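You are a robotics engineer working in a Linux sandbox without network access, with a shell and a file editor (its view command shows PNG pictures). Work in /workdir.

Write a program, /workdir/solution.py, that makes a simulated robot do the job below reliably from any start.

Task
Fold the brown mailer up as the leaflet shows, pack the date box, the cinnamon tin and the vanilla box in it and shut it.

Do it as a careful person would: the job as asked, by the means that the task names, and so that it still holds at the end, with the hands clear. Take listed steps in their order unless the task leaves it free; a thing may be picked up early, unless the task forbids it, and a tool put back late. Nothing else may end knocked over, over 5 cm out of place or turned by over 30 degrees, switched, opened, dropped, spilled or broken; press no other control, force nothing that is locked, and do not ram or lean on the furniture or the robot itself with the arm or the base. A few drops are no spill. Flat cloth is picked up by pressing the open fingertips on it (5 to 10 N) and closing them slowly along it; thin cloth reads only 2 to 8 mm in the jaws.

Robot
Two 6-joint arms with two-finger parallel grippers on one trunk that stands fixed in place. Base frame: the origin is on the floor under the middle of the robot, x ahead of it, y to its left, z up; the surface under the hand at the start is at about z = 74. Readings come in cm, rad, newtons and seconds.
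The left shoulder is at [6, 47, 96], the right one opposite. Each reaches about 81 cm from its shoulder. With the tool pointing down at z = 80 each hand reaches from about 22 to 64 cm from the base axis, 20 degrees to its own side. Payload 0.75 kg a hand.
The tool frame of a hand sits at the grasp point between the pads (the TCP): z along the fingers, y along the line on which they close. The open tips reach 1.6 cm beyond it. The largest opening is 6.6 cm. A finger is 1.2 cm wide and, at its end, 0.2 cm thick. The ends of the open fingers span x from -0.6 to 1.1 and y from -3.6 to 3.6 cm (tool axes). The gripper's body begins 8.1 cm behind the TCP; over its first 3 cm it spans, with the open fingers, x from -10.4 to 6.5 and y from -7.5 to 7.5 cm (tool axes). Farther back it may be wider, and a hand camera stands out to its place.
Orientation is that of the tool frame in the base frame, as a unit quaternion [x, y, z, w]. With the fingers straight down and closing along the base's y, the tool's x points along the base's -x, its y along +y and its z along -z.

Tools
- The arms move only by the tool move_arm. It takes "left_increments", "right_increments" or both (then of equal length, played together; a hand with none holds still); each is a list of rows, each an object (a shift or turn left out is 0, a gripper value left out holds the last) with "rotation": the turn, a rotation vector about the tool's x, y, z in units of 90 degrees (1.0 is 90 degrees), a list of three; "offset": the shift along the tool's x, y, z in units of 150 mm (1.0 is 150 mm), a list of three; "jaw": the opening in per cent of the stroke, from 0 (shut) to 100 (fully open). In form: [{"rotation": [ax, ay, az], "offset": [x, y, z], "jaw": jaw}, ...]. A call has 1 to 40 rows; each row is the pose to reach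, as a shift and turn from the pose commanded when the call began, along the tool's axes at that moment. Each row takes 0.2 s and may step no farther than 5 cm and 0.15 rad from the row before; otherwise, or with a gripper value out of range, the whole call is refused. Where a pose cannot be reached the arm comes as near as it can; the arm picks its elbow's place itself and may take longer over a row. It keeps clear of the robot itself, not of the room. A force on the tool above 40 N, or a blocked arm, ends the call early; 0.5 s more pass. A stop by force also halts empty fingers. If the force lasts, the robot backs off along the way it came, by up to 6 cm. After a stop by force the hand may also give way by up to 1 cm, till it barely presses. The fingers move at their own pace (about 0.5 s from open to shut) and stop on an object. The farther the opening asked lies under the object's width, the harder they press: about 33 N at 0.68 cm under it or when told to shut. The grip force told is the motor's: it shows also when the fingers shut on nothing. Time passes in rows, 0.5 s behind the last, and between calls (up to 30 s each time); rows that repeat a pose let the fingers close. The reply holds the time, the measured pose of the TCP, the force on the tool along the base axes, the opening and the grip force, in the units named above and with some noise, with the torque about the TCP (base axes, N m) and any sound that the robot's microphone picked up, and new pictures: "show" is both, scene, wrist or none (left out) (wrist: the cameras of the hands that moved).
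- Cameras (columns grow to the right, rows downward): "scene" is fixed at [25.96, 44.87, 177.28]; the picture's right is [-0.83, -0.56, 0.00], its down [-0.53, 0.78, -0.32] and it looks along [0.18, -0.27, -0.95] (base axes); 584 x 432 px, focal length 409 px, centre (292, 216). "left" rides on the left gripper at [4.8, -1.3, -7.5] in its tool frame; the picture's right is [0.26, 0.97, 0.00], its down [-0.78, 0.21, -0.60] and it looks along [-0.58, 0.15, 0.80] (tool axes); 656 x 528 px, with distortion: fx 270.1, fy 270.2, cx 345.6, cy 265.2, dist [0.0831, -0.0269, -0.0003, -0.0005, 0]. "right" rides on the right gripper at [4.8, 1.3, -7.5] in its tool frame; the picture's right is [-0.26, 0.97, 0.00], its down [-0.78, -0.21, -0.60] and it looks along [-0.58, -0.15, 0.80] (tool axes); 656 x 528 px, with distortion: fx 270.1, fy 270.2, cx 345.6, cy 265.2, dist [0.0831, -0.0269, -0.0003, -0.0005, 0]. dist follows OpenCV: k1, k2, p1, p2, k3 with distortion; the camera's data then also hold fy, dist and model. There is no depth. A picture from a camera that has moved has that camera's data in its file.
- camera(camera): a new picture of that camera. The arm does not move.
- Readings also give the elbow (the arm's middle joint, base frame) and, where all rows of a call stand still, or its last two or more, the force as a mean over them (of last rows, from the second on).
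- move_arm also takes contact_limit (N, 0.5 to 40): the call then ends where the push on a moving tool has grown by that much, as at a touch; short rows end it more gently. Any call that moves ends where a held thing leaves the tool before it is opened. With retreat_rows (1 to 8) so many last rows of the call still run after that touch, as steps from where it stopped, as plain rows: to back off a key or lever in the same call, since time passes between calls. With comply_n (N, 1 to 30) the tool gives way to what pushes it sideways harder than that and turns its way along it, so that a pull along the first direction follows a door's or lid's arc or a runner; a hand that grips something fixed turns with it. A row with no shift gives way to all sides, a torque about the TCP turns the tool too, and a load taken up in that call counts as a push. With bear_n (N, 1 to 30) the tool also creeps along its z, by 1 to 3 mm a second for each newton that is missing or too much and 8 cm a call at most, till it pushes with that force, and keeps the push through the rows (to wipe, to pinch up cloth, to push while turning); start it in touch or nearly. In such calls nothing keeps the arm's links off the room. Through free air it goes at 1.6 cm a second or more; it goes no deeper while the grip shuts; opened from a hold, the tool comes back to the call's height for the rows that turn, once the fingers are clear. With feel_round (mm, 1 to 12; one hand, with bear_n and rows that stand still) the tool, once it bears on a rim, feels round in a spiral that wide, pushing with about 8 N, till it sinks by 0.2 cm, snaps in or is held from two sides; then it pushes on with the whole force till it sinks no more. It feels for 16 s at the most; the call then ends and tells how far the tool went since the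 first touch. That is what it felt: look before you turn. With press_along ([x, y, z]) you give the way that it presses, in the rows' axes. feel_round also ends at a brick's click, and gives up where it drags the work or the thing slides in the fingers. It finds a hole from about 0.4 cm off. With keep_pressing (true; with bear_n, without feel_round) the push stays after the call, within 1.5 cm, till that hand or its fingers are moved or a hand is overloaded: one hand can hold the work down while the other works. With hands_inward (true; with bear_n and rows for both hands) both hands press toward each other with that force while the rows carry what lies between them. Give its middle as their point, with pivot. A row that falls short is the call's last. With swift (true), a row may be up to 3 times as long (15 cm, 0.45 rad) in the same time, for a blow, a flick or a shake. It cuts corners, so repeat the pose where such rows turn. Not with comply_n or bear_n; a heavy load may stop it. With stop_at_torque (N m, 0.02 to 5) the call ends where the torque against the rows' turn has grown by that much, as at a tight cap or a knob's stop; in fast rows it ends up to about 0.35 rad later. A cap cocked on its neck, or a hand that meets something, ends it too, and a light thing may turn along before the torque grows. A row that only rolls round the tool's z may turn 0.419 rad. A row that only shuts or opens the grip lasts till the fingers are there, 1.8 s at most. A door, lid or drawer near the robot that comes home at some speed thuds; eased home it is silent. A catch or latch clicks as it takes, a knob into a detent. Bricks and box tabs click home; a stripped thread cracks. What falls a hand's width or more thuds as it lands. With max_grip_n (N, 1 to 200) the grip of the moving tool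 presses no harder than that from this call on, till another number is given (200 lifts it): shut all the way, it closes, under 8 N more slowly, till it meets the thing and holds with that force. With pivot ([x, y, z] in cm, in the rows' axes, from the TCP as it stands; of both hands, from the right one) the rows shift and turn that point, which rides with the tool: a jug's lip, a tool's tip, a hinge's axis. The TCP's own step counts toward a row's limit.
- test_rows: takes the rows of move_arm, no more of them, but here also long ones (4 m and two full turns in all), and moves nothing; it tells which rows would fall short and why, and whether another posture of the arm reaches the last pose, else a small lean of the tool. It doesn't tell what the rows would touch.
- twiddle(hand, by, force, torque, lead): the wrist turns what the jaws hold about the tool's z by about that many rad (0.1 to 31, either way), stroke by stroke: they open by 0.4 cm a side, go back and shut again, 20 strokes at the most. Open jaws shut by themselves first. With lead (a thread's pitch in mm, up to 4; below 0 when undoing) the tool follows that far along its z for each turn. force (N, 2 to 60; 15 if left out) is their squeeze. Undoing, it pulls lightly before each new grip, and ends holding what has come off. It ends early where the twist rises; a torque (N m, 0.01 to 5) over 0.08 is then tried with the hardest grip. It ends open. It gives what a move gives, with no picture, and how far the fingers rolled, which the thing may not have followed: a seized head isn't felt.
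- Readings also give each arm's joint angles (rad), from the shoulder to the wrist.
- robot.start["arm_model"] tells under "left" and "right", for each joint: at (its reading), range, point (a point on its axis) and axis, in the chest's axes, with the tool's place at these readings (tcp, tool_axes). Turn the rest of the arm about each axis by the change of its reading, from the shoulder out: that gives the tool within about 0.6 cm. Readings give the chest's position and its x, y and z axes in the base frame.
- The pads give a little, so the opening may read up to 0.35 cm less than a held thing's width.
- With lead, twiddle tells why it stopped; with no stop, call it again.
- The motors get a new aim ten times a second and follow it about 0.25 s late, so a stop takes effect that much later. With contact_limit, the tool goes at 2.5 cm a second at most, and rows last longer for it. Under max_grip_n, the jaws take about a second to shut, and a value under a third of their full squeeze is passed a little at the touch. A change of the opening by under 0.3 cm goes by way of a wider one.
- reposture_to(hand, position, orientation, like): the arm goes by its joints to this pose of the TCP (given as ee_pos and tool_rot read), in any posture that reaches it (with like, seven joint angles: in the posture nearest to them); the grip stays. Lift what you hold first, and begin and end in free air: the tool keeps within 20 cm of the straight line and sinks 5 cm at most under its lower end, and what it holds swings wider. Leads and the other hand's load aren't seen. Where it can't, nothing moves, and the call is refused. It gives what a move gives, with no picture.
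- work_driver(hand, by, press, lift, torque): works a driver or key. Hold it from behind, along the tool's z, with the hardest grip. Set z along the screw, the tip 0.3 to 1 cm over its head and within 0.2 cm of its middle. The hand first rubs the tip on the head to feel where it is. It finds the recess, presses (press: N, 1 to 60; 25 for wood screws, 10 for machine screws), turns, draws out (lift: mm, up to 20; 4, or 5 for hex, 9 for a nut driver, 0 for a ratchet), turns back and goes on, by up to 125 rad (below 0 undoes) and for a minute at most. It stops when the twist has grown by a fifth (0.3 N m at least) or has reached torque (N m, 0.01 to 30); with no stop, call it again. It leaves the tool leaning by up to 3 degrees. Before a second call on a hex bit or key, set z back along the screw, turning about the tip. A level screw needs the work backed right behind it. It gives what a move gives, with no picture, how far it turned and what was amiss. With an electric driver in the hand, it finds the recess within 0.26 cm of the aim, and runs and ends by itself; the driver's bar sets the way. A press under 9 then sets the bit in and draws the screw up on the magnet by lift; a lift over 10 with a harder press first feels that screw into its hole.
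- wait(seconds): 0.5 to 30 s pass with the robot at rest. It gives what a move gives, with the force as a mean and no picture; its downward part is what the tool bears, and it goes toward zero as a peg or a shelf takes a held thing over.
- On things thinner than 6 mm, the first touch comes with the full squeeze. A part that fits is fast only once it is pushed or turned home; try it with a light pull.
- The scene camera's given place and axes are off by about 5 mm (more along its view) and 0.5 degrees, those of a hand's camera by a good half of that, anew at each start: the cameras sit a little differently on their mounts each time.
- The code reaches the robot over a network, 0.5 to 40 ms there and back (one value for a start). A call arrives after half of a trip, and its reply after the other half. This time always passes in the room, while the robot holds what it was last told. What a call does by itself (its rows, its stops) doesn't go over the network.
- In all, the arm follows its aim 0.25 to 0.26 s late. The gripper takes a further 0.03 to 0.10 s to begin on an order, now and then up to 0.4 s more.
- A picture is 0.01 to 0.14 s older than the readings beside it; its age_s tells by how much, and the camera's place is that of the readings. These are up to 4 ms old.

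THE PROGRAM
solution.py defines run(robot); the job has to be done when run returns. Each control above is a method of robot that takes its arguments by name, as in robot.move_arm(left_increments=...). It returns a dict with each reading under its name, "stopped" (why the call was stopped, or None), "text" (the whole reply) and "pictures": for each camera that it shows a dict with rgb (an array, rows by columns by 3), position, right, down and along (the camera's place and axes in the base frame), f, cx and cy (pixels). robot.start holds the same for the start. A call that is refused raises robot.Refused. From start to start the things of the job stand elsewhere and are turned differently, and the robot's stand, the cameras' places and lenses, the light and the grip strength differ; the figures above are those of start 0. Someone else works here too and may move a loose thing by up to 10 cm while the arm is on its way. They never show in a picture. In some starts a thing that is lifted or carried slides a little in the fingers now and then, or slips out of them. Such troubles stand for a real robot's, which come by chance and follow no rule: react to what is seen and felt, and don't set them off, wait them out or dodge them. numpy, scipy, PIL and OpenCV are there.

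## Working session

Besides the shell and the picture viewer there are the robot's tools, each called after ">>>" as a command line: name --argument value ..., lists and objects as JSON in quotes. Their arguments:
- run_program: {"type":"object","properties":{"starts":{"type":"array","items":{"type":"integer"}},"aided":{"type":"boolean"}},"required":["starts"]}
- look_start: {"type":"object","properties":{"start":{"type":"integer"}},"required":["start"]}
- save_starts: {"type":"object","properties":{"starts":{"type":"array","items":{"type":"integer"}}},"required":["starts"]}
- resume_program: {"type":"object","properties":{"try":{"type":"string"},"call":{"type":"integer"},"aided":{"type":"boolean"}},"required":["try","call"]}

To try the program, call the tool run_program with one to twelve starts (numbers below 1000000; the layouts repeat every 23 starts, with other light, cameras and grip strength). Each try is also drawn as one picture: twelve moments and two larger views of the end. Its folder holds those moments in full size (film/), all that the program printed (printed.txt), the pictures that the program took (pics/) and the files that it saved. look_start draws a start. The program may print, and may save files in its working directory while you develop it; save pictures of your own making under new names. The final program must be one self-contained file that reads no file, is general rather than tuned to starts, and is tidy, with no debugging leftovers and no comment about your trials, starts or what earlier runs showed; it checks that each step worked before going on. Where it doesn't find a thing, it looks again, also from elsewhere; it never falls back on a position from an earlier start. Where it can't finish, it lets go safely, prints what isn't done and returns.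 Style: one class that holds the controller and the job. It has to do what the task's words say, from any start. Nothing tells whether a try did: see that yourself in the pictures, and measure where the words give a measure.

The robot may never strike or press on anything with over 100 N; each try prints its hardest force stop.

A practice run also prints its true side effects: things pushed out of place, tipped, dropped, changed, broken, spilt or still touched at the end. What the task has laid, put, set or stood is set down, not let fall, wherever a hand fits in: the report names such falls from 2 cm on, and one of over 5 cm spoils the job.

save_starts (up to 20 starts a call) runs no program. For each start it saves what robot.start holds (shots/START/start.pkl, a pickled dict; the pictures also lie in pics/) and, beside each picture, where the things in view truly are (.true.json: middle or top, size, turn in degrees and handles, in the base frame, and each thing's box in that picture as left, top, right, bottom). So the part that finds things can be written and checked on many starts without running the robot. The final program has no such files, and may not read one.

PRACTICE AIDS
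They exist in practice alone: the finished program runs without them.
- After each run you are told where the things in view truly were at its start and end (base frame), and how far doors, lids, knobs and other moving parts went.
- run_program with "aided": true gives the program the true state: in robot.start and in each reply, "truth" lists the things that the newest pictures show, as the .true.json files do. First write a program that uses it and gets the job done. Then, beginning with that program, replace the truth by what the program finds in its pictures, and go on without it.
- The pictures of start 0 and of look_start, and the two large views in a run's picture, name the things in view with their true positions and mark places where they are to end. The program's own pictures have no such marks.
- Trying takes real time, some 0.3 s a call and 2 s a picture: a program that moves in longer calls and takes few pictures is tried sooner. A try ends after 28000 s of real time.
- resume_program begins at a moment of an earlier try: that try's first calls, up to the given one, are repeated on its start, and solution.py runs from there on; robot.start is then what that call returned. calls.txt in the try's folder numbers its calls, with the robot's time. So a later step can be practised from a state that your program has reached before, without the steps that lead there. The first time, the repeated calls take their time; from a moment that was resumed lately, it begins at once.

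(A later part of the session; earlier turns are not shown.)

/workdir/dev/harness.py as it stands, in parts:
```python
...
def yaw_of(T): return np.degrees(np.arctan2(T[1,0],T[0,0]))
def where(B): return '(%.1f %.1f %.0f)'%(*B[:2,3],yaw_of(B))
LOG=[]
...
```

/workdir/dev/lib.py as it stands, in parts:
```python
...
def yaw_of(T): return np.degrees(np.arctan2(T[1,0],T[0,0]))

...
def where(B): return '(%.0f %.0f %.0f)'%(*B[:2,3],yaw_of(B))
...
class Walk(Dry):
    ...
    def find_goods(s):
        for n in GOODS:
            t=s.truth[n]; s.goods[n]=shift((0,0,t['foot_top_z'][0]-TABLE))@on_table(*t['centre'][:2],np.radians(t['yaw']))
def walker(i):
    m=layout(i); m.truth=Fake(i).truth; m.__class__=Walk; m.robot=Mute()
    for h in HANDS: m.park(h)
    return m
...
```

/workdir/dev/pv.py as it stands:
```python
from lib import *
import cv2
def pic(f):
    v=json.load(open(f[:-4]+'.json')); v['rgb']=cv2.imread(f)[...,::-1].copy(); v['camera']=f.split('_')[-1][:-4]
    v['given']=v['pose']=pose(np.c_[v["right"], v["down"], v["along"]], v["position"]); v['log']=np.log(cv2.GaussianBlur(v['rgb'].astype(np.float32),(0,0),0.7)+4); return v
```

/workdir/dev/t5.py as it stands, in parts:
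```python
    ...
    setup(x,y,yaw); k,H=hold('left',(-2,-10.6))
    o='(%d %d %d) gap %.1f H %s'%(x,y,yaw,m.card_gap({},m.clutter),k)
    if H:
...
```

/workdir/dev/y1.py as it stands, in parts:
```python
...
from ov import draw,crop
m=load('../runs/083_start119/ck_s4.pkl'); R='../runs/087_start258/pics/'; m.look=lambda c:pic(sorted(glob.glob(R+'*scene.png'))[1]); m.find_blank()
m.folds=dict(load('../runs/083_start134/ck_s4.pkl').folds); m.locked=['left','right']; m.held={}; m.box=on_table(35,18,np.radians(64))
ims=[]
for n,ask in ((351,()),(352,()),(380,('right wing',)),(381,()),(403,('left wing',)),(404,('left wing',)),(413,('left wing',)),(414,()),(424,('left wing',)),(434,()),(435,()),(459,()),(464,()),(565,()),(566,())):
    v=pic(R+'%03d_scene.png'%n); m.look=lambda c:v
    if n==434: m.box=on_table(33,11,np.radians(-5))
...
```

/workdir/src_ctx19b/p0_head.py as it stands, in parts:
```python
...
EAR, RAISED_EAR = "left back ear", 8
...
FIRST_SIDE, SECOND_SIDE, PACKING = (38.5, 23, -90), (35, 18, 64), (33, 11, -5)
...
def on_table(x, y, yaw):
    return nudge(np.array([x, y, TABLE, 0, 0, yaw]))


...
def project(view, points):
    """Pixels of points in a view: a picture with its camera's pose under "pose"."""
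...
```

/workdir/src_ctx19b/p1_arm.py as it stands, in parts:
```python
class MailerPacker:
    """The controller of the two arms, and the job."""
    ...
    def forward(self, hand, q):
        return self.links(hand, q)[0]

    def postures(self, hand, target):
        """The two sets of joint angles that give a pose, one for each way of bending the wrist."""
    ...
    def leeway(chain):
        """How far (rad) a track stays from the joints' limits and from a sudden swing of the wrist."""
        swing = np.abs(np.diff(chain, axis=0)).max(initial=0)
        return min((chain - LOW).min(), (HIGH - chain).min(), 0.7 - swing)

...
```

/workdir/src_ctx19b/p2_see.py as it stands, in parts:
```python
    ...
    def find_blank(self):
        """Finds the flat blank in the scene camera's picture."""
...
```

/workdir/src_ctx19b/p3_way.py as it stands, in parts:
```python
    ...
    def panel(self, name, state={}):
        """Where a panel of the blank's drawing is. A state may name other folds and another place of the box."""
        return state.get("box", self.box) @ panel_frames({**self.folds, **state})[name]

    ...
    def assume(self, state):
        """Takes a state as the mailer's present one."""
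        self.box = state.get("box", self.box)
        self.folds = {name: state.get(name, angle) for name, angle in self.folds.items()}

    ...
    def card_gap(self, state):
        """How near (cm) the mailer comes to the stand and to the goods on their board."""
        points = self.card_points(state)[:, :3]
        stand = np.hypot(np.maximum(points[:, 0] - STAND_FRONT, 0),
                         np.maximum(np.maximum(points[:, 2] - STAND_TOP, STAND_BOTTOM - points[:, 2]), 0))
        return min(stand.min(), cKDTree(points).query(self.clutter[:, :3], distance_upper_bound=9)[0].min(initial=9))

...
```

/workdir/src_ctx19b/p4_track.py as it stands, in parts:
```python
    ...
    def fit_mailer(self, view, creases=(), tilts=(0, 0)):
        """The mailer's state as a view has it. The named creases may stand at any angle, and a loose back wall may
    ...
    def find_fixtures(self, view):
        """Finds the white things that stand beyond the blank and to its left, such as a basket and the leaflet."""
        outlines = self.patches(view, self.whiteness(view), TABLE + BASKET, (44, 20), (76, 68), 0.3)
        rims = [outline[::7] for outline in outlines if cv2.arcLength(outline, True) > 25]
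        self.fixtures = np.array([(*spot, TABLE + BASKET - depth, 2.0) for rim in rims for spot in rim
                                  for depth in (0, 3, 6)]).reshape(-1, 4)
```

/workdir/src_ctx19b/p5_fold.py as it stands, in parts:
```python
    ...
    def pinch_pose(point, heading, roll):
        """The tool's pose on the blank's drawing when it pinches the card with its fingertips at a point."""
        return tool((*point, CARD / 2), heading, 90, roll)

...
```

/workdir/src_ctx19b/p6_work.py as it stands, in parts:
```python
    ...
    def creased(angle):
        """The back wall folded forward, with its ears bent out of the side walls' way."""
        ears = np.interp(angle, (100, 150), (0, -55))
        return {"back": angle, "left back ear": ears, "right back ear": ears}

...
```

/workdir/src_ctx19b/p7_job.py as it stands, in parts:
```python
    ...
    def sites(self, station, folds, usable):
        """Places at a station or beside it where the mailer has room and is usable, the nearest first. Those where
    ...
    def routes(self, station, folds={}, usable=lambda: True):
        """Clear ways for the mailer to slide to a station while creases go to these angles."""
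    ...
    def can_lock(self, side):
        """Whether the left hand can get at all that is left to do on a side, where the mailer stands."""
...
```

View /workdir/dev/v.png

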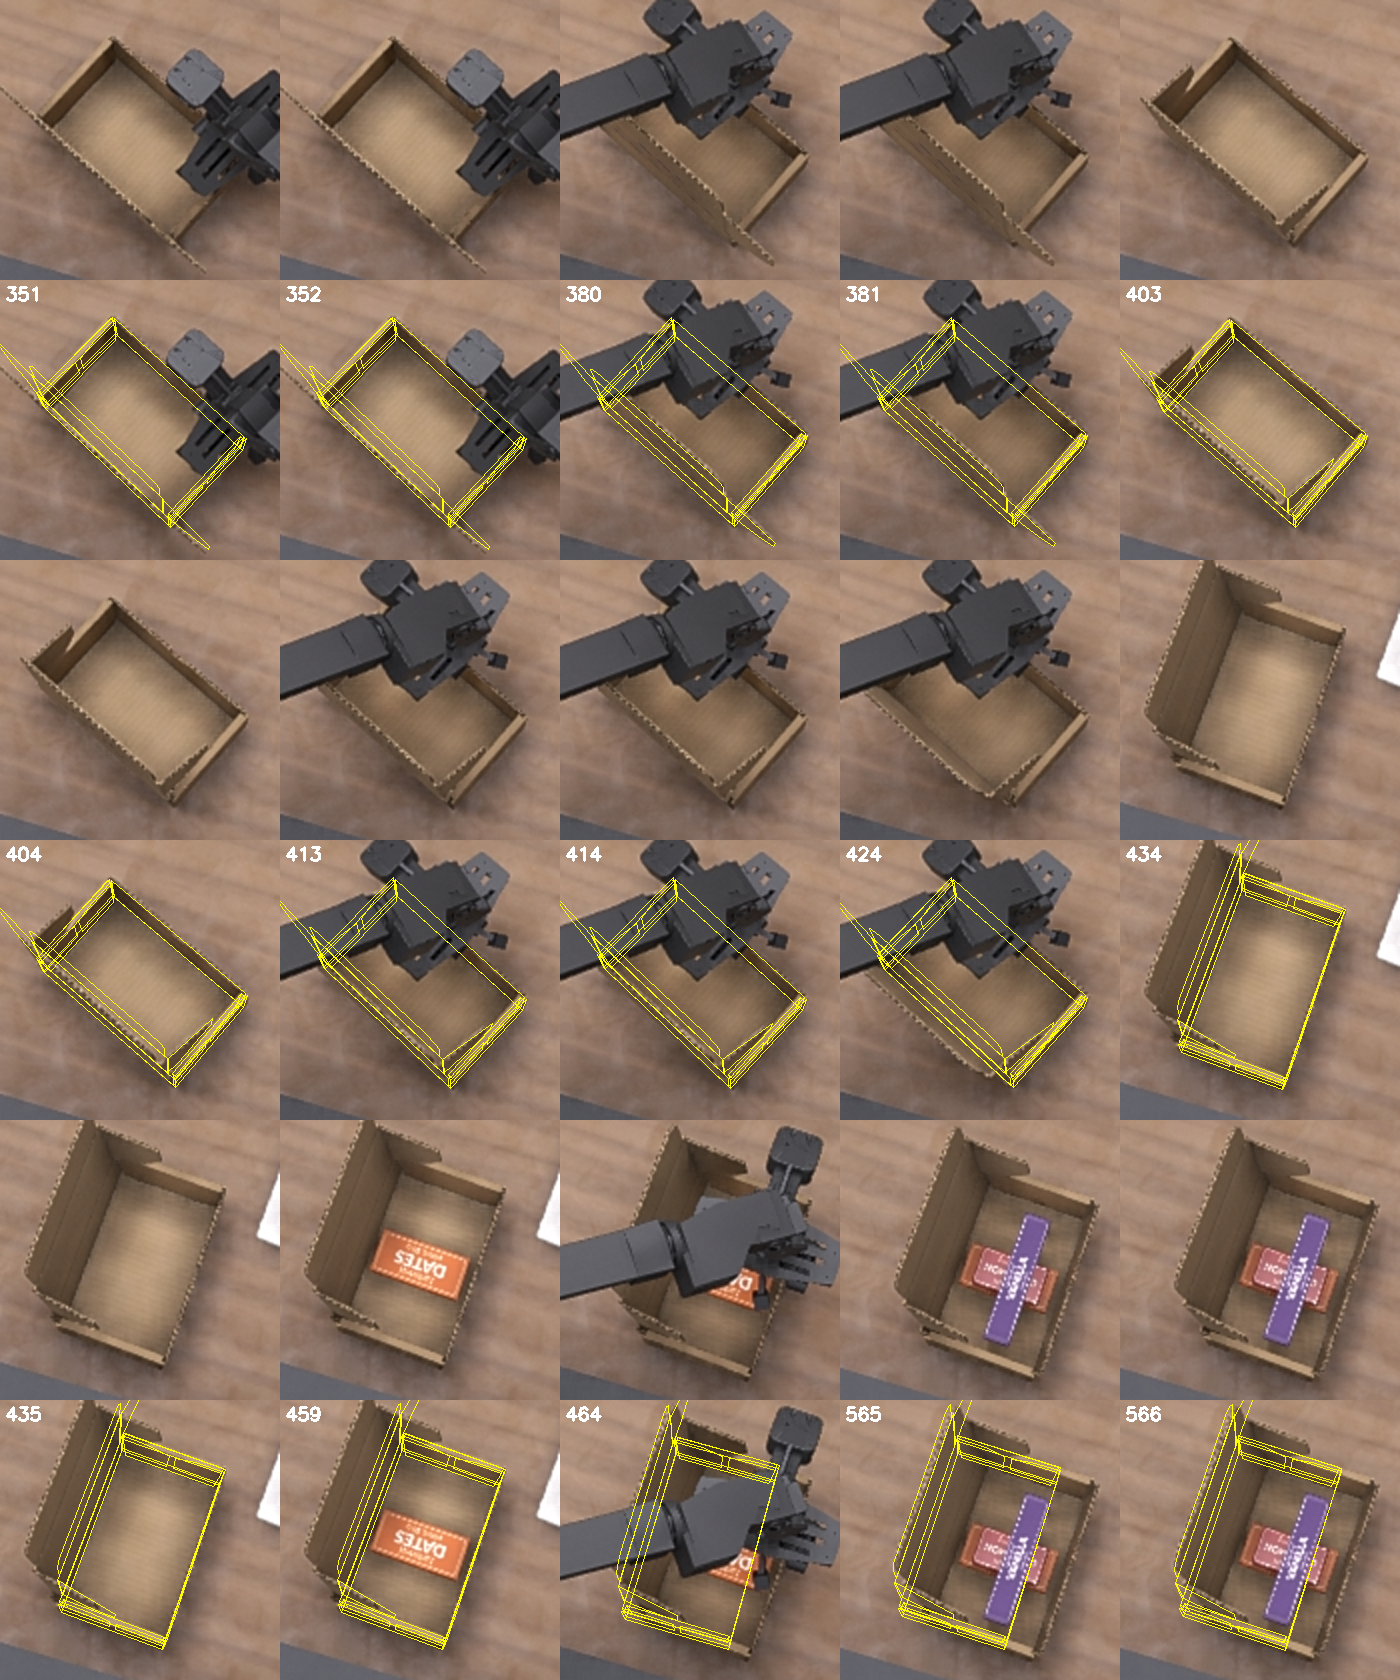

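View /workdir/runs/087_start260/film.png

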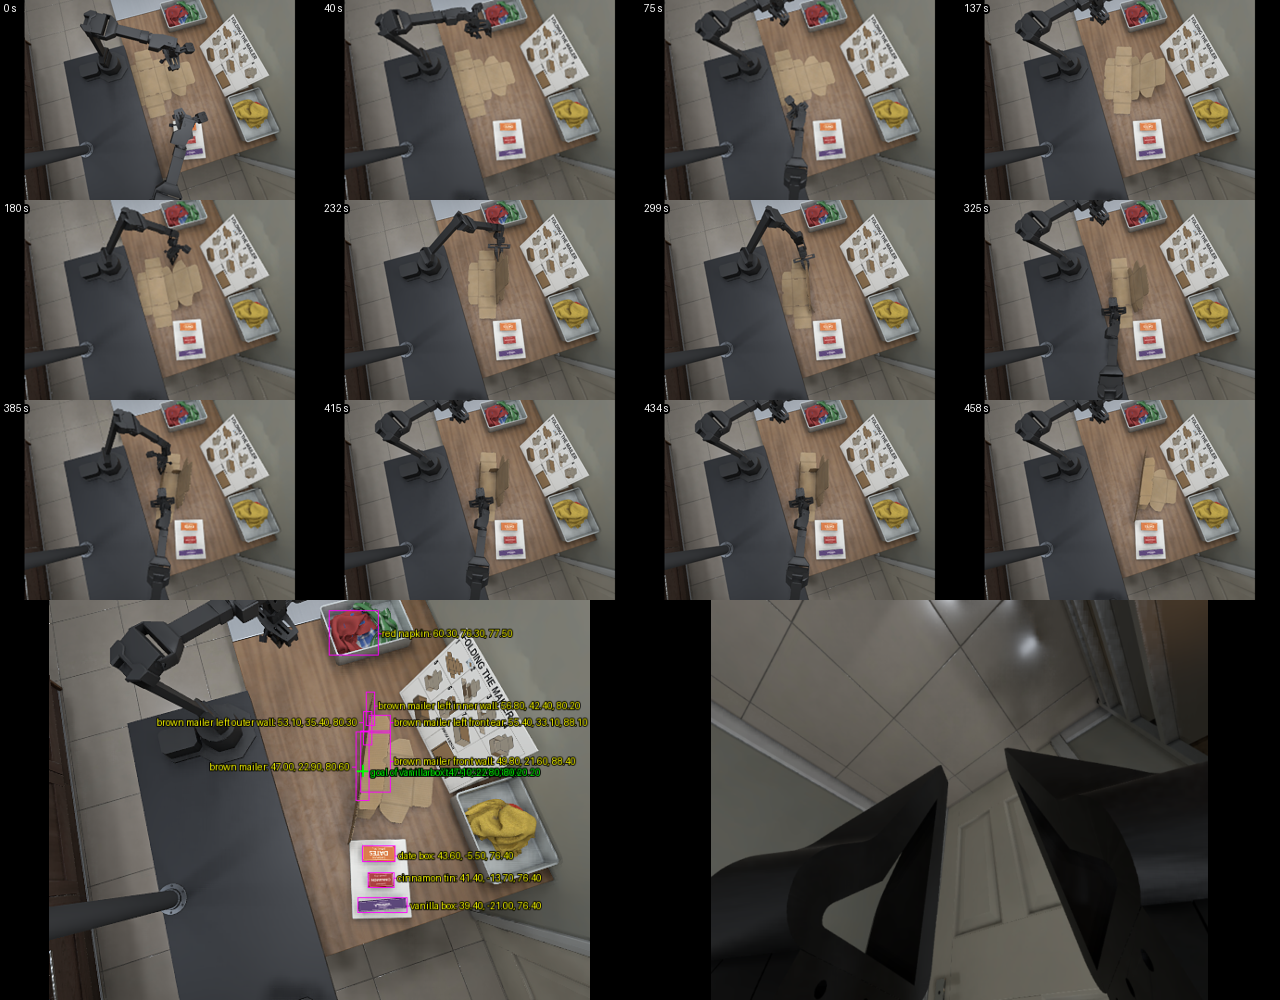

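```bash
cd /workdir; ls runs/087_start260/pics | grep scene.png | tr '\n' ' '; echo; ls runs/087_start269/pics | grep scene.png | tr '\n' ' '; cat dev/t30.py; cat src/p5_fold.py; sed -n 130,279p src/p0_head.py
```

```text
000_scene.png 007_scene.png 067_scene.png 068_scene.png 072_scene.png 080_scene.png 107_scene.png 124_scene.png 136_scene.png 137_scene.png 142_scene.png 156_scene.png 157_scene.png 162_scene.png 175_scene.png 176_scene.png 181_scene.png 194_scene.png 195_scene.png 200_scene.png 205_scene.png 225_scene.png 233_scene.png 238_scene.png 242_scene.png 244_scene.png 258_scene.png 260_scene.png 263_scene.png 273_scene.png 286_scene.png 290_scene.png 292_scene.png 296_scene.png 298_scene.png 302_scene.png 304_scene.png 308_scene.png 310_scene.png 314_scene.png 316_scene.png 320_scene.png 322_scene.png 
000_scene.png 008_scene.png 066_scene.png 067_scene.png 071_scene.png 082_scene.png 086_scene.png 094_scene.png 117_scene.png 134_scene.png 154_scene.png 166_scene.png 167_scene.png 172_scene.png 183_scene.png 188_scene.png 192_scene.png 194_scene.png 210_scene.png 212_scene.png 216_scene.png 218_scene.png 222_scene.png 224_scene.png 228_scene.png 230_scene.png 234_scene.png 236_scene.png 240_scene.png 242_scene.png 246_scene.png 248_scene.png from lib import *
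import cv2
def get(run,n):
    d=pickle.load(open(f'{run}/v{n:03d}.pkl','rb')); v=d['view']; m=load(sorted(glob.glob(run+'/ck_*.pkl'))[0])
    v['log']=np.log(cv2.GaussianBlur(v['rgb'].astype(np.float32),(0,0),0.7)+4); m.box=d['box']; m.folds=dict(d['folds']); m.held=d['held']
    return m,v,d
if __name__=='__main__':
  R='../runs/067_start28'
  for n,dv0,lids,flaps in ((444,0.6,range(-4,9,1),range(36,56,2)),(476,2.4,range(15,42,2),range(56,90,3)),(511,-0.1,range(48,70,2),range(28,52,3))):
    m,v,d=get(R,n); cu=m.cues(v); res=[]; t0=time.time()
    for dv in np.arange(-0.6,3.1,0.2) if n==476 else np.arange(-1,1.3,0.15):
        b=m.box@shift((0,dv,0))
        res.append(max((m.likeness(v,cu,b,dict(m.folds,lid=l,flap=f)),round(dv,2),l,f) for l in lids for f in flaps))
    print(n,'true dv',dv0,' '.join('%.2f:%d(%d,%d)'%(r[1],r[0],r[2],r[3]) for r in res),time.time()-t0)

    # ---------------------------------------------------------------------------------------- holding down

    def felt(self, hand):
        """The force on a tool."""
        return np.array(self.reply[f"{hand}_wrist_force"])

    def bear(self, hand, force):
        """Presses down until the tool feels this force."""
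        for _ in range(12):
            missing = force - self.felt(hand)[2]
            if abs(missing) < 1 + force / 10:
                return
            self.move(hand, push=self.push[hand] - np.clip(0.6 * missing, -10, 6) * UP, hold=1)

    def touch_down(self, hand, plan, force):
        """Lowers the fingertips along a plan's first steps on to what lies there, and presses on it."""
        self.move(hand, jaw=STROKE)
        self.travel(hand, plan["chain"][0])
        self.confirm()
        self.move(hand, plan["path"][1])
        self.move(hand, shift(0.05 * UP) @ plan["path"][2], step=0.5, hold=1)
        self.bear(hand, force)

    def astray(self, hand, tip=TIP):
        """The way from where a fingertip is meant to be to where it is."""
        return place(self.here(hand), tip) - place(self.aimed(hand), tip)

    def give_way(self, hand, tip=TIP):
        """Takes the place where a fingertip has got to as the aim."""
        there = shift(self.astray(hand, tip)) @ self.aimed(hand)
        self.steer(hand, self.track(hand, self.aim[hand], [there])[-1], False)

    def lift_off(self, hand):
        """Takes the pressing fingertips off."""
        self.move(hand)
        self.move(hand, shift(6 * UP) @ self.aimed(hand))

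    def lies_flat(self, name):
        """Whether a panel lies on the table."""
        return name is None or abs(self.folds[name]) < 12 and self.lies_flat(PANELS[name][0])

    def press_plans(self, hand, spots, tilts=(0, 9, 18, 27, 36, 45)):
        """Ways to set the open fingertips on spots (u, v) of panels that lie flat, the most upright first."""
        for tilt, spot, swerve, roll in itertools.product(tilts, spots, (0, 20, -20, 40, -40), (0, 180)):
            point = place(self.box, (*spot, CARD))
            heading, corner = self.bearing(hand, point) + swerve, TIP + (0.5 - roll / 180, 0, 0)
            frames = [tool(point + height * UP, heading, tilt, roll, corner) for height in (6, 1, 0)]
            yield {"steps": [(frame, STROKE, {}) for frame in frames],
                   "touch": [name for name in PANELS if self.lies_flat(name)]}

    def drag_plans(self, states):
        """Ways to slide the mailer through states with the left fingertips pressed on it. It turns the better the
        longer their way is."""
        spots = [spot for name, spot in PRESS_SPOTS.items() if self.lies_flat(name)]
        spots.sort(key=lambda spot: -np.linalg.norm((states[-1]["box"] - self.box) @ (*spot, 0, 1)))
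        for spot in spots:
            for plan in self.press_plans("left", [spot], (36, 27, 45, 18, 9)):
                grip = np.linalg.inv(self.box) @ plan["steps"][-1][0]
                yield dict(plan, steps=plan["steps"] + [(state["box"] @ grip, STROKE, state) for state in states])

    def swept(self, hand, plan):
        """All the room that a hand and the mailer take up during a plan."""
        parts = [part for q, (_, jaw, _) in zip(plan["chain"], plan["steps"]) for part in self.arm_points(hand, q, jaw)]
        return np.vstack(parts + [self.card_points(state, self.moved_by(state)) for _, _, state in plan["steps"]])

    @staticmethod
    def moved_by(state):
        """The panels that move with these creases."""
        names = []
        for name, (parent, *_) in PANELS.items():
            if name in state or parent in names:
                names.append(name)
        return names

    # ---------------------------------------------------------------------------------------- ploughing

    def plough_plans(self, name, contacts):
        """Ways to lift a flat panel by pushing the rear fingertip against its edge: friction carries it.
        A contact is a point of the edge and the heading of the push, both on the blank."""
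        for (u, v, heading), tilt, roll in itertools.product(contacts, (15, 5), (90, -90)):
            tip, along = TIP - (0, np.sign(roll) * STROKE / 2, 0), about_z(np.radians(heading))[:, 0]
            facing = self.box @ tool((0, 0, 0), heading, tilt, roll)
            states = [{name: angle} for angle in (0, 0, 0, *range(0, 43, 7))]
            points = [place(self.box, (u, v, height) - 0.7 * along) for height in (4.5, 0.9, 0.05)]
            points += [place(self.panel(name, state), (u, v, 0.1)) for state in states[3:]]
            yield {"steps": [(pose(facing[:3, :3], point) @ shift(-tip), STROKE, state)
                             for point, state in zip(points, states)],
                   "touch": [name], "tip": tip, "spots": list(self.spots_along((u, v), along[:2])),
                   "ways": [self.panel(name, state)[:3, :3] @ along for state in states[3:]]}

    def spots_along(self, start, way):
        """Spots well inside flat panels on a line over the blank, the farthest first."""
        flat = [np.float32(PANELS[name][3]) for name in PANELS if self.lies_flat(name)]
        for distance in range(48, 17, -3):
            spot = start + distance * way
            if all(any(cv2.pointPolygonTest(shape, tuple(spot + gap), True) > -0.4 for shape in flat)
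                   for gap in ((0, 0), (3, 0), (0, 3), (-3, 0), (0, -3))):
                yield spot

    def plough(self, hand, plan, force):
        """Follows a plough plan while the other hand holds the blank. Returns the angle that the panel will keep."""
        path, tip, ways = plan["path"], plan["tip"], plan["ways"]
        self.touch_down(hand, plan, 4)
        down, angle = self.push[hand][2] + 2, 0.0
        for _ in range(8):
            self.give_way(hand, tip)
            self.move(hand, push=7 * ways[0] + down * UP, hold=1)
            if (place(self.here(hand), tip) - place(path[3], tip)) @ ways[0] > 1.8:
                self.move(hand, shift(-2 * ways[0] + UP / 2) @ path[2], step=1.5)
                return RAISED_EAR
            if -self.felt(hand) @ ways[0] > max(self.felt(hand)[2], 0) + 3.5:
                break
            down += np.clip(0.5 * (self.felt(hand)[2] - 2), -1.5, 5)
        push = force
        self.move(hand, push=push * ways[0] + (down + 1) * UP, hold=1)
        self.give_way(hand, tip)
        offset = shift(place(self.aimed(hand), tip) - place(path[3], tip))
        for waypoint, way in zip(path[4:], ways[1:]):
            push = min(push + 0.6 * (force + self.felt(hand) @ way), force + 8)
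            self.move(hand, offset @ waypoint, push=push * way, step=0.3)
            if -self.felt(hand) @ way < 6:
                break
            angle = np.degrees(np.arcsin(np.clip((place(self.here(hand), tip)[2] - TABLE) / 5.75, 0, 1))) - 19
        else:
            self.move(hand, push=(0, 0, 0), step=1.0)
        self.move(hand, shift(-2.5 * ways[0] + UP) @ self.aimed(hand), step=1.5)
        return angle

    # ------------------------------------------------------------------------------ scooping and pinching

    @staticmethod
    def pinch_pose(point, heading, roll):
        """The tool's pose on the blank's drawing when it pinches the card with its fingertips at a point."""
        return tool((*point, CARD / 2), heading, 90, roll)

    def scoop_steps(self, name, pinch, depth, state):
        """Slips the lower finger under a panel's raised edge and lifts the panel till it lies along the finger."""
        under = self.panel(name, state) @ shift((STROKE - CARD) / 2 * UP) @ pinch
        tip = TIP - (0, np.sign(under[2, 1]) * STROKE / 2, 0)
        edge = place(self.panel(name) @ pinch, TIP - (0, 0, depth))
        edge[2] = max(edge[2] - 1.45, TABLE + 0.45)
        inward = unit(under[:3, 2] * (1, 1, 0))
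        points = [edge - 3.5 * inward + 5 * UP, edge - 1.8 * inward, edge + 0.9 * inward]
        return [(pose(under[:3, :3], point) @ shift(-tip), STROKE, {}) for point in points] + [(under, STROKE, state)]

    def held_steps(self, name, pinch, states):
        """The steps that take a panel through states in a given pinch."""
        return [(self.panel(name, state) @ pinch, 0, state) for state in states]

    def ear_plans(self, then=()):
        """Ways to scoop up the left back ear and to pinch it, and then to take it through states."""
        for angle, entry, skew in itertools.product((45, 55), (10, 0, -15, -30), (33, 27)):
            first = self.pinch_pose((-15.75, 10.2 + entry / 25) + 2.9 * about_z(np.radians(-entry))[:2, 0], -entry, -90)
            pinch = self.pinch_pose((-12.6, 11.1), -skew, -90)
            steps = self.scoop_steps(EAR, first, 2.9, {EAR: angle})
            steps += self.scoop_steps(EAR, pinch, 2.9, {EAR: angle})[-1:]
            yield {"steps": steps + self.held_steps(EAR, pinch, [{EAR: angle}]), "touch": [EAR, "back"],
                   "later": [self.panel(EAR, state) @ pinch for state in then]}

    def scoop_plan(self, then=()):
        """A plan for scooping the ear up once it has been ploughed."""
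        with self.imagining({EAR: max(self.folds[EAR], 17 * self.lies_flat("back"))}):
            return self.feasible("left", self.ear_plans(then), 0.6)

    def plan_ear(self, scooping):
        """Plans for holding the blank down and for lifting its left back ear, to go with a plan for scooping it."""
        contacts = [(-15.75, 11.7, -heading) for heading in (18, 26, 34, 42)] + [(-14.6, 12.4, -58), (-15.75, 9.2, 0)]
        scoop = self.swept("left", scooping)
        with self.imagining({EAR: 0, "back": 0}):
            for plough in self.vetted("left", self.plough_plans(EAR, contacts), self.clutter):
                room = np.vstack([self.clutter, scoop, self.swept("left", plough)])
                for holding in self.vetted("right", self.press_plans("right", plough["spots"]), room, 1.2):
                    return holding, plough
        return None
    return np.array([*frame[:2, 3], np.arctan2(frame[1, 0], frame[0, 0])])


def place(frame, points):
    return np.asarray(points, float) @ frame[:3, :3].T + frame[:3, 3]


def rocked(box, angle):
    """The mailer's pose when it is rocked back about its back crease."""
    return box @ turn((1, 0, 0), -angle, (0, 6.15, 0))


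def tool(point, heading, tilt, roll=0.0, tip=TIP):
    """The tool pose with `tip` at `point`: the fingers point `tilt` degrees from straight down toward
    `heading`; without roll they close level, and the camera is on the side that the hand leans to."""
    frame = turn(UP, heading) @ turn((0, 1, 0), 180 - tilt) @ turn(UP, roll)
    return shift(point) @ frame @ shift(-np.asarray(tip))


def between(start, end, step=2.5, angle=0.1):
    """Evenly spaced poses after `start` up to `end`."""
    spin = Rotation.from_matrix(start[:3, :3].T @ end[:3, :3]).as_rotvec()
    way = end[:3, 3] - start[:3, 3]
    count = int(max(np.linalg.norm(way) / step, np.linalg.norm(spin) / angle)) + 1
    return [pose(start[:3, :3] @ Rotation.from_rotvec(spin * part).as_matrix(), start[:3, 3] + way * part)
            for part in np.arange(1, count + 1) / count]


def about_z(angle):
    cos, sin = np.cos(angle), np.sin(angle)
    return np.array([[cos, -sin, 0], [sin, cos, 0], [0, 0, 1]])


def about_y(angle):
    cos, sin = np.cos(angle), np.sin(angle)
    return np.array([[cos, 0, sin], [0, 1, 0], [-sin, 0, cos]])


def along_edges(corners, step, shortest=1.0):
    """Points along a counter-clockwise line of corners, with the outward normals there."""
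    points, normals = [], []
    for a, b in zip(np.array(corners[:-1], float), np.array(corners[1:], float)):
        length = np.linalg.norm(b - a)
        if length >= shortest:
            count = max(round(length / step), 1)
            points += [a + (b - a) * (k + 1) / (count + 1) for k in range(count)]
            normals += [np.array([b[1] - a[1], a[0] - b[0]]) / length] * count
    return np.c_[points, np.zeros(len(points))], np.c_[normals, np.zeros(len(points))]


@functools.lru_cache(4096)
def hinge(crease, way, degrees):
    return turn((way[1], -way[0], 0), degrees, (*crease, CARD / 2))


def crease_range(name):
    """The angles between which a crease may come to stand."""
    return (-60, 135) if name.endswith(("ear", "wing")) else (-9, 115)


def side_creases(side):
    return [f"{side} {name}" for name in ("outer", "top", "inner")]


def panel_frames(folds):
    """Where each panel of the flat blank goes when the creases stand at these angles (degrees)."""
    frames = {None: np.eye(4)}
    for name, (parent, crease, way, _) in PANELS.items():
        frames[name] = frames[parent] @ hinge(crease, way, folds.get(name, 0.0))
    return frames


def scatter(shape, step=1.3):
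    """Points on the rim and all over the face of a flat panel."""
    rim = along_edges(shape + shape[:1], step, 0.1)[0][:, :2]
    grid = np.mgrid[-27:27:step, -15:33:step].reshape(2, -1).T
    face = [point for point in grid if cv2.pointPolygonTest(np.float32(shape), tuple(point), False) > 0]
    points = np.vstack([shape, rim, *face])
    return np.c_[points, np.full(len(points), CARD / 2)]


PANEL_CORNERS = {name: np.c_[panel[3], np.full(len(panel[3]), CARD / 2)] for name, panel in PANELS.items()}
PANEL_POINTS = {name: scatter(panel[3]) for name, panel in PANELS.items()}
PANEL_RIMS = {name: ConvexHull(panel[3]).equations for name, panel in PANELS.items()}


def apart(first, second):
    """How far the floor's corners lie apart between two poses of the mailer."""
    return np.linalg.norm(place(first - second, PANEL_CORNERS["floor"]), axis=1).max()


def over_panel(name, points, margin=0.0):
    """Which points of the blank's drawing lie over a panel."""
    return (points[..., :2] @ PANEL_RIMS[name][:, :2].T + PANEL_RIMS[name][:, 2]).max(-1) < margin


def solid(near, far, slices=4):
    """A tapered box between two rectangles (z, x from, x to, y from, y to): points in it, and its planes."""
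    points = np.array([(x, y, z) for z, x0, x1, y0, y1 in np.linspace(near, far, slices)
                       for x in np.linspace(x0, x1, 3) for y in np.linspace(y0, y1, 3)])
    return points, np.unique(ConvexHull(points).equations.round(6), axis=0)


# One half of the hand in the tool's frame: a finger (from its pad), the rail, two cameras and the motor.
FINGER, FINE_FINGER = (solid((1.6, -0.12, 0.92, 0, 0.15), (-8.1, -2.2, 2.6, 0, 4.2), slices) for slices in (4, 50))
PALM = [solid((-8.1, -2, 2, -1, 7.5), (-10.5, -2, 2, -1, 7.5)),
        solid((-7, 3.5, 6.5, -1, 3), (-10, 1, 6.5, -1, 3)),
        solid((-9, -10.4, -4.5, -1, 2.5), (-14.5, -10.4, -1, -1, 2.5)),
        solid((-10.5, -3.3, 3.3, -1, 3.3), (-23, -3.5, 3.5, -1, 3.5))]
ARM_RADIUS, BODY_RADIUS = 4.5, 11.5
NOTHING = np.zeros((0, 4))


def pushing(steps, force):
    """The steps of a plan with another push."""
    return [(frame, jaw, dict(state, push=force)) for frame, jaw, state in steps]


def balls(points, radius=0.0):
    return np.c_[points, np.full(len(points), radius)]


def lies_across(name):
    """Whether a good is short enough to lie across the mailer."""
    return GOODS[name][0] < 11


def good_points(name):
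    """Points on a good's foot and top."""
    return np.mgrid[-0.5:0.5:7j, -0.5:0.5:3j, 0:2].reshape(3, -1).T * GOODS[name]


def project(view, points):
    """Pixels of points in a view: a picture with its camera's pose under "pose"."""
    local = (np.asarray(points, float) - view["pose"][:3, 3]) @ view["pose"][:3, :3]
    x, y = np.moveaxis(local[..., :2] / np.maximum(local[..., 2:], 1e-3), -1, 0)
    k1, k2 = view.get("dist", (0, 0))[:2]
    square = np.minimum(x * x + y * y, 3.0)
    scale = 1 + k1 * square + k2 * square ** 2
    return np.stack([view["f"] * x * scale + view["cx"], view.get("fy", view["f"]) * y * scale + view["cy"]], -1)


def sample(image, pixels, order=1):
    return map_coordinates(image, [pixels[..., 1], pixels[..., 0]], order=order, output=np.float32)


def outlines_of(mask):
    return cv2.findContours(mask, cv2.RETR_EXTERNAL, cv2.CHAIN_APPROX_NONE)[0]
```

```bash
cd /workdir/dev; cat > seq.py <<'E'
# seq.py RUN n,n,.. x y [r] [k] [cols]: crops of scene pictures round a table spot
from pv import *
R=sys.argv[1]+'/pics/'; x,y=map(float,sys.argv[3:5]); r=int(sys.argv[5]) if len(sys.argv)>5 else 130; k=float(sys.argv[6]) if len(sys.argv)>6 else 1.3; cols=int(sys.argv[7]) if len(sys.argv)>7 else 4
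ims=[]
for n in map(int,sys.argv[2].split(',')):
    v=pic(R+'%03d_scene.png'%n); c=project(v,(x,y,76)).astype(int); c0=np.clip(c-r,0,np.array(v['rgb'].shape[1::-1])-2*r)
    a=cv2.resize(v['rgb'][c0[1]:c0[1]+2*r,c0[0]:c0[0]+2*r],None,fx=k,fy=k,interpolation=cv2.INTER_CUBIC); cv2.putText(a,str(n),(5,20),0,0.6,(255,255,255),2); ims.append(a)
while len(ims)%cols: ims.append(0*ims[0])
cv2.imwrite('v.png',np.vstack([np.hstack(ims[i:i+cols]) for i in range(0,len(ims),cols)])[...,::-1])
E
python3 seq.py ../runs/087_start260 107,124,136,142,156,175,194,200,205,225,233,242,244,263,286,290 38 22
```

```text
(no output)
```

View /workdir/dev/v.png

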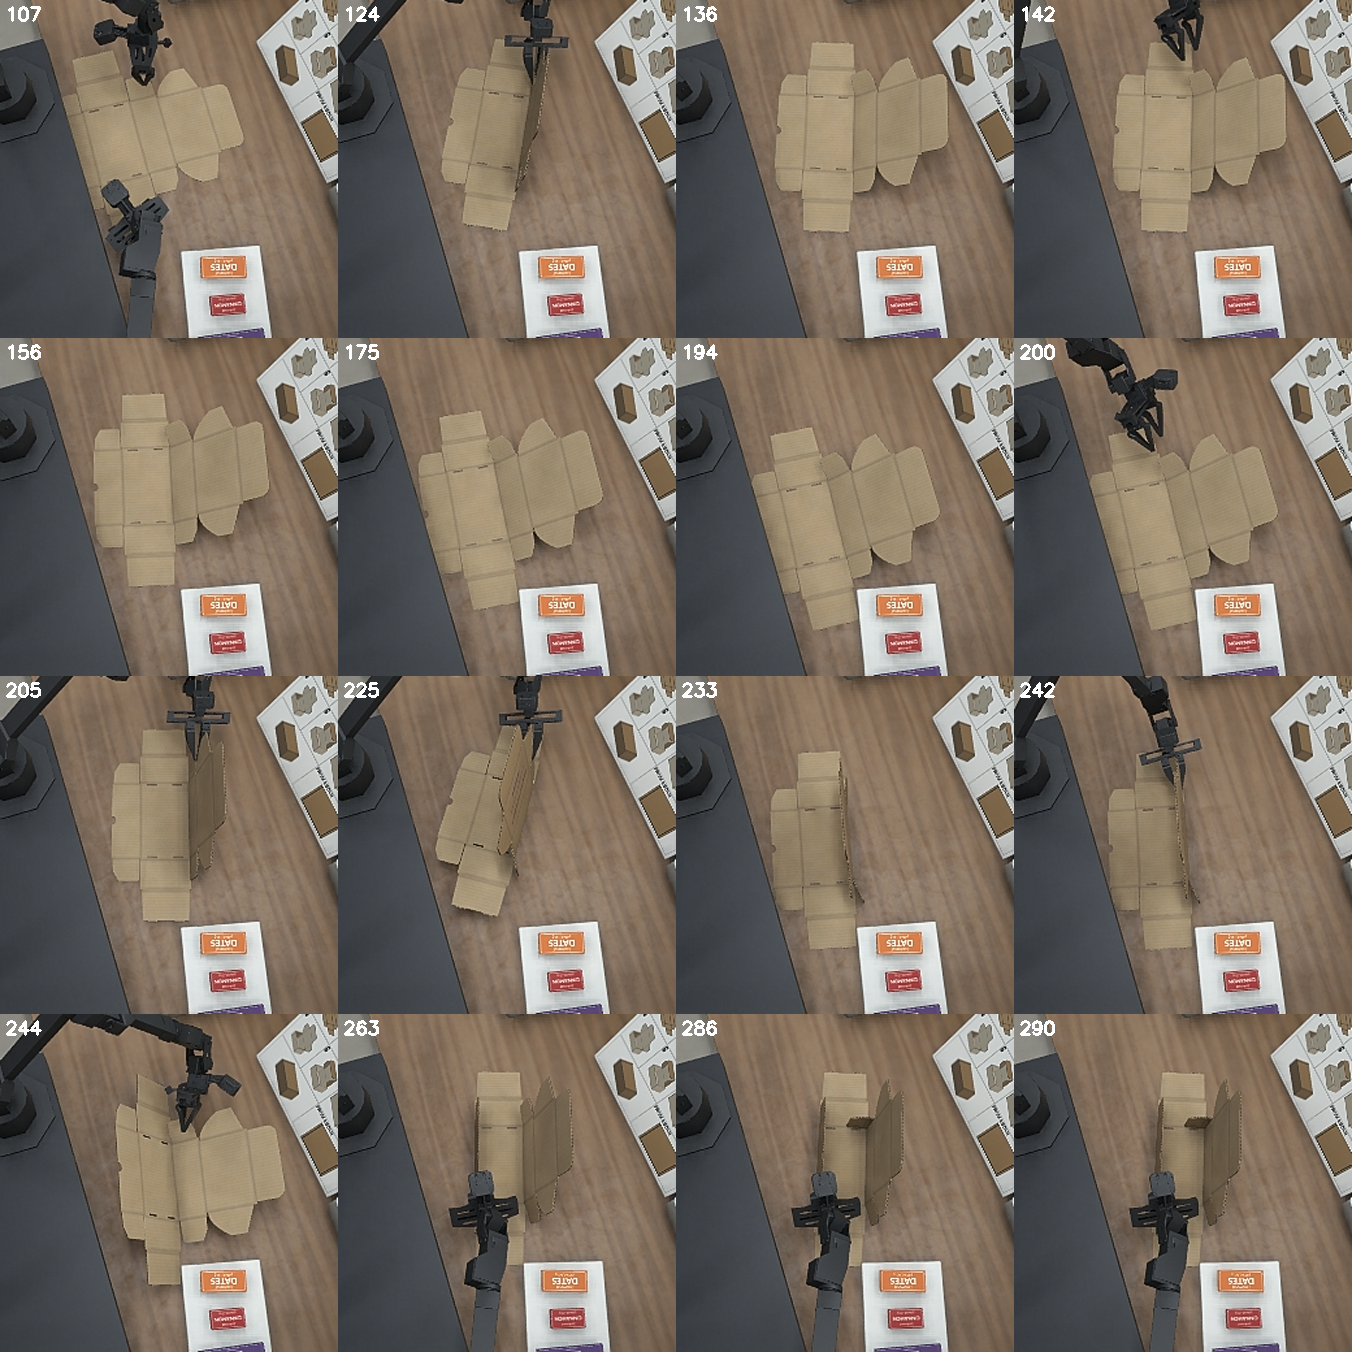

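```bash
cd /workdir/dev; python3 seq.py ../runs/087_start260 258,260,263,273,286,290,292,296 38 25 100 1.7; cp v.png v1.png; python3 seq.py ../runs/087_start269 117,134,154,166,172,183,188,192,194,210,212,216 38 22;  sed -n '255,296p' ../runs/087_start260/calls.txt | tr '\n' ';'; ls ../runs/087_start260/film
```

```text
255 391.0 s reposture_to;256 392.3 s reposture_to;257 392.3 s camera;258 394.0 s move_arm;259 395.5 s move_arm;260 396.5 s reposture_to;261 396.5 s camera;262 398.8 s move_arm;263 398.8 s camera;264 403.0 s move_arm;265 404.8 s move_arm;266 405.8 s reposture_to;267 405.8 s camera;268 408.1 s move_arm;269 408.1 s camera;270 412.4 s move_arm;271 414.1 s move_arm;272 415.1 s reposture_to;273 415.1 s camera;274 417.4 s move_arm;275 417.4 s camera;276 421.7 s move_arm;277 423.5 s move_arm;278 424.5 s reposture_to;279 424.5 s camera;280 426.8 s move_arm;281 426.8 s camera;282 430.8 s move_arm;283 432.6 s move_arm;284 433.6 s reposture_to;285 433.6 s camera;286 435.9 s move_arm;287 435.9 s camera;288 439.7 s move_arm;289 441.5 s move_arm;290 442.5 s reposture_to;291 442.5 s camera;292 444.8 s move_arm;293 444.8 s camera;294 448.9 s move_arm;295 450.6 s move_arm;296 451.6 s reposture_to;00_0s.png
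01_40s.png
02_75s.png
03_137s.png
04_180s.png
05_232s.png
06_299s.png
07_325s.png
08_385s.png
09_415s.png
10_434s.png
11_458s.png
```

View /workdir/dev/v1.png

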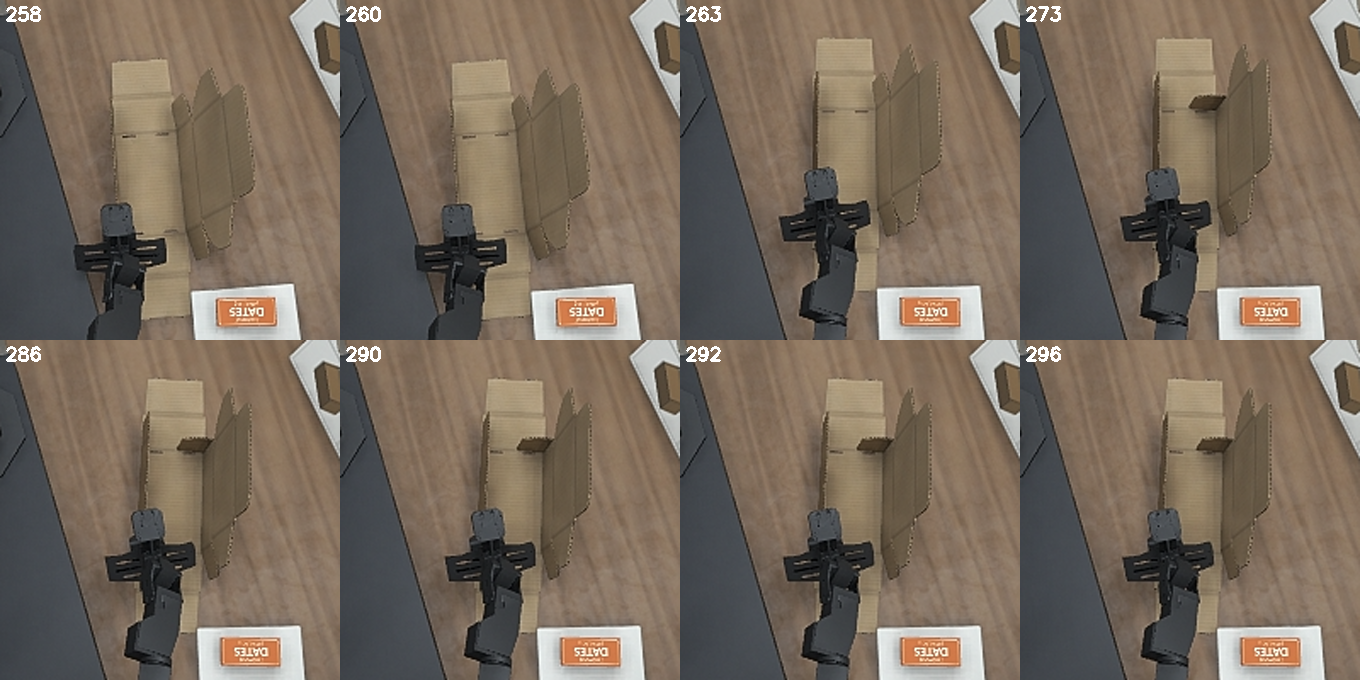

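View /workdir/dev/v.png

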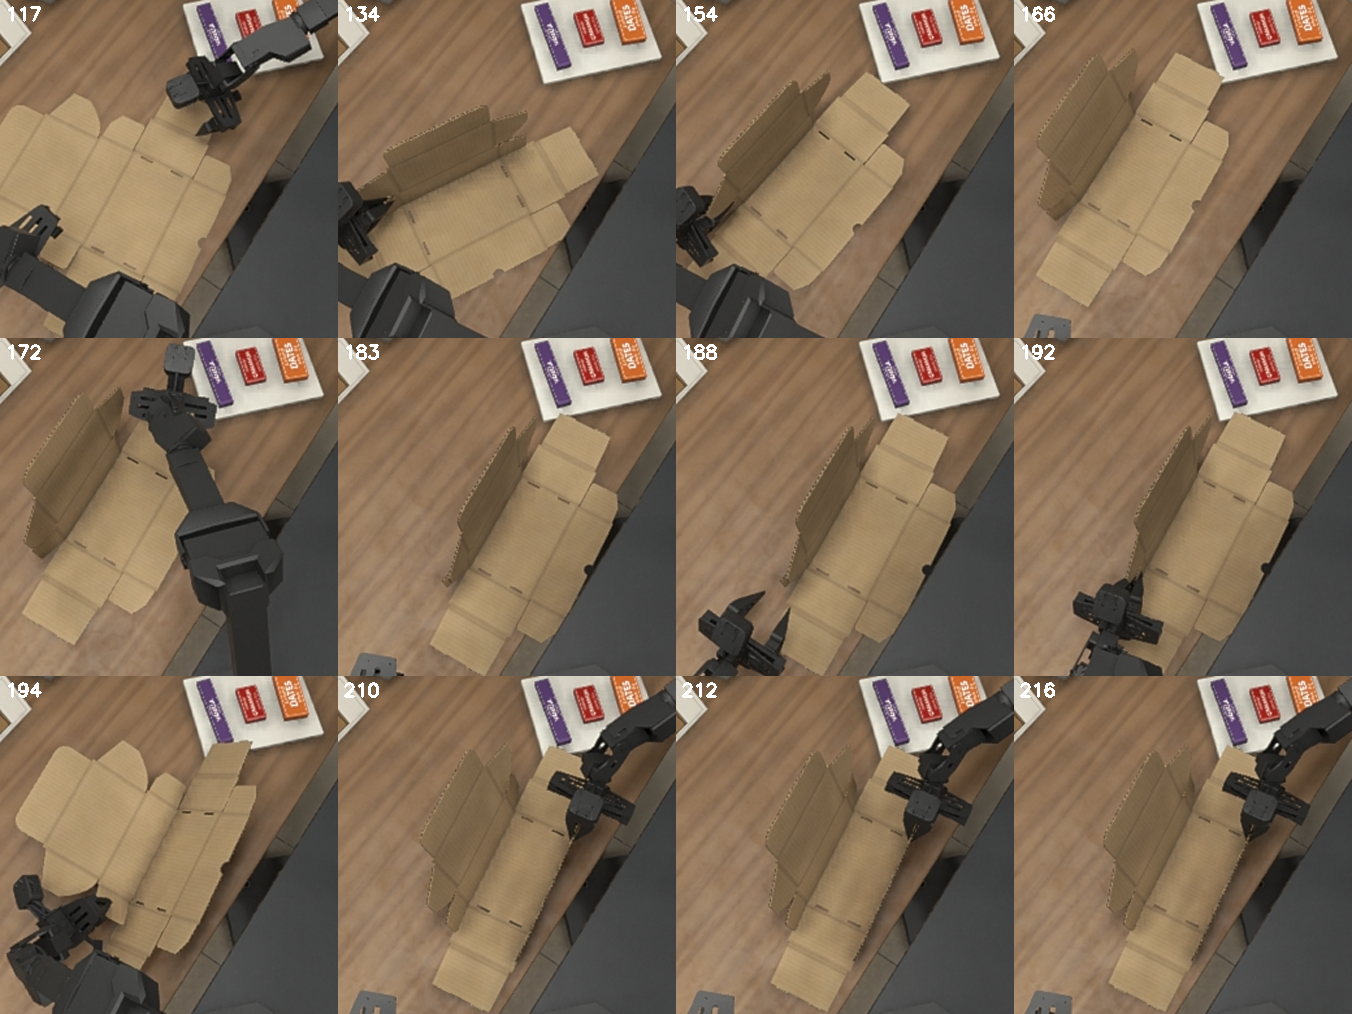

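```bash
cd /workdir/dev; cat > fr.py <<'E'
# rebuild a state from a final run's pictures
from pv import *
from ov import draw,crop
def setup(run,i):
    R=run+'/pics/'; m=walker(i); m.R=R; S=sorted(glob.glob(R+'*scene.png'))
    m.look=lambda c:pic(S[2]); v,_=m.find_blank(); m.find_fixtures(v); MailerPacker.find_goods(m); return m
def see(m,n,*a,**k):
    v=pic(m.R+'%03d_scene.png'%n); m.look=lambda c:v; m.assume(m.fit_mailer(v,a,**k)); print(n,'(%.1f %.1f %.0f)'%(*m.box[:2,3],yaw_of(m.box)),{k:round(x) for k,x in m.folds.items() if abs(x)>0.5},'gap %.1f'%m.card_gap({})); return v
def put(m,hand,frame,jaw=0):
    q=max(m.postures(hand,frame),key=lambda q:m.leeway(q[None])); m.aim[hand]=q; m.sent[hand]=m.forward(hand,q); m.jaw[hand]=jaw
def B(x,y,h): return on_table(x,y,np.radians(h))
E
cat > y2.py <<'E'
from fr import *
m=setup('../runs/087_start269',16); print('board',m.board.round(1).tolist())
m.assume({'box':B(34.4,23.5,-76),'back':78,'front':90,EAR:5,'right back ear':-15}); m.held={'right':'front'}
see(m,212,'back',EAR,'right back ear','left wing')
put(m,'right',m.panel('front')@m.pinch_pose((8.2,-10.9),135,-90)); print(m.leeway(m.aim['right'][None]))
t0=time.time()
for s in itertools.islice(m.sites(FIRST_SIDE,{},lambda:True),5): print('free',where(s))
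for s in itertools.islice(m.sites(FIRST_SIDE,{},lambda:m.can_lock('left')),12): print('usable',where(s),time.time()-t0)
for r in itertools.islice(m.routes(FIRST_SIDE,usable=lambda:m.can_lock('left')),6): print('route',[where(s['box']) for s in r])
E
OMP_NUM_THREADS=1 timeout 500 python3 y2.py; sed -n '175,215p' ../runs/087_start269/calls.txt | tr '\n' ';'
```

```text
board [[25.600000381469727, -15.100000381469727], [39.70000076293945, -28.100000381469727], [56.70000076293945, -9.5], [42.5, 3.4000000953674316]]
212 (33.5 24.1 -82) {'front': 90, 'back': 76, 'left back ear': 6, 'left wing': 11, 'right back ear': -18} gap 0.2
0.27232778283451664
free (36 30 -96)
free (36 30 -84)
free (36 28 -96)
free (36 29 -96)
free (38 30 -90)
usable (36 30 -96) 0.5555355548858643
usable (36 28 -96) 0.7567133903503418
usable (36 29 -96) 0.833179235458374
usable (38 30 -90) 0.9040851593017578
usable (38 30 -96) 0.9734385013580322
usable (40 30 -90) 1.1235122680664062
usable (40 30 -84) 1.2736742496490479
usable (36 30 -96) 1.3417510986328125
usable (42 30 -90) 1.5080623626708984
usable (42 30 -96) 1.5856068134307861
usable (42 30 -84) 1.6525990962982178
route ['(34 26 -86)', '(35 28 -91)', '(36 30 -96)']
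route ['(37 26 -86)', '(38 28 -91)', '(37 30 -96)']
route ['(34 30 -86)', '(35 32 -91)', '(36 31 -96)']
route ['(39 31 -86)', '(40 33 -91)', '(37 31 -96)']
route ['(31 30 -86)', '(32 32 -91)', '(36 31 -96)']
route ['(34 35 -86)', '(35 37 -91)', '(36 31 -96)']
175 243.8 s move_arm;176 245.7 s move_arm;177 246.4 s move_arm;178 247.6 s move_arm;179 249.1 s move_arm;180 250.1 s reposture_to;181 251.8 s reposture_to;182 253.5 s reposture_to;183 255.2 s reposture_to;184 258.3 s move_arm;185 258.3 s camera;186 260.7 s move_arm;187 260.8 s camera;188 265.9 s move_arm;189 267.4 s move_arm;190 268.4 s reposture_to;191 268.5 s camera;192 270.7 s move_arm;193 270.7 s camera;194 276.1 s move_arm;195 277.8 s move_arm;196 278.9 s reposture_to;197 278.9 s camera;198 281.2 s move_arm;199 281.2 s camera;200 286.5 s move_arm;201 288.3 s move_arm;202 289.3 s reposture_to;203 289.3 s camera;204 291.6 s move_arm;205 291.7 s camera;206 296.7 s move_arm;207 298.4 s move_arm;208 299.4 s reposture_to;209 299.5 s camera;210 301.6 s move_arm;211 301.7 s camera;212 306.5 s move_arm;213 308.2 s move_arm;214 309.2 s reposture_to;215 309.2 s camera;
```

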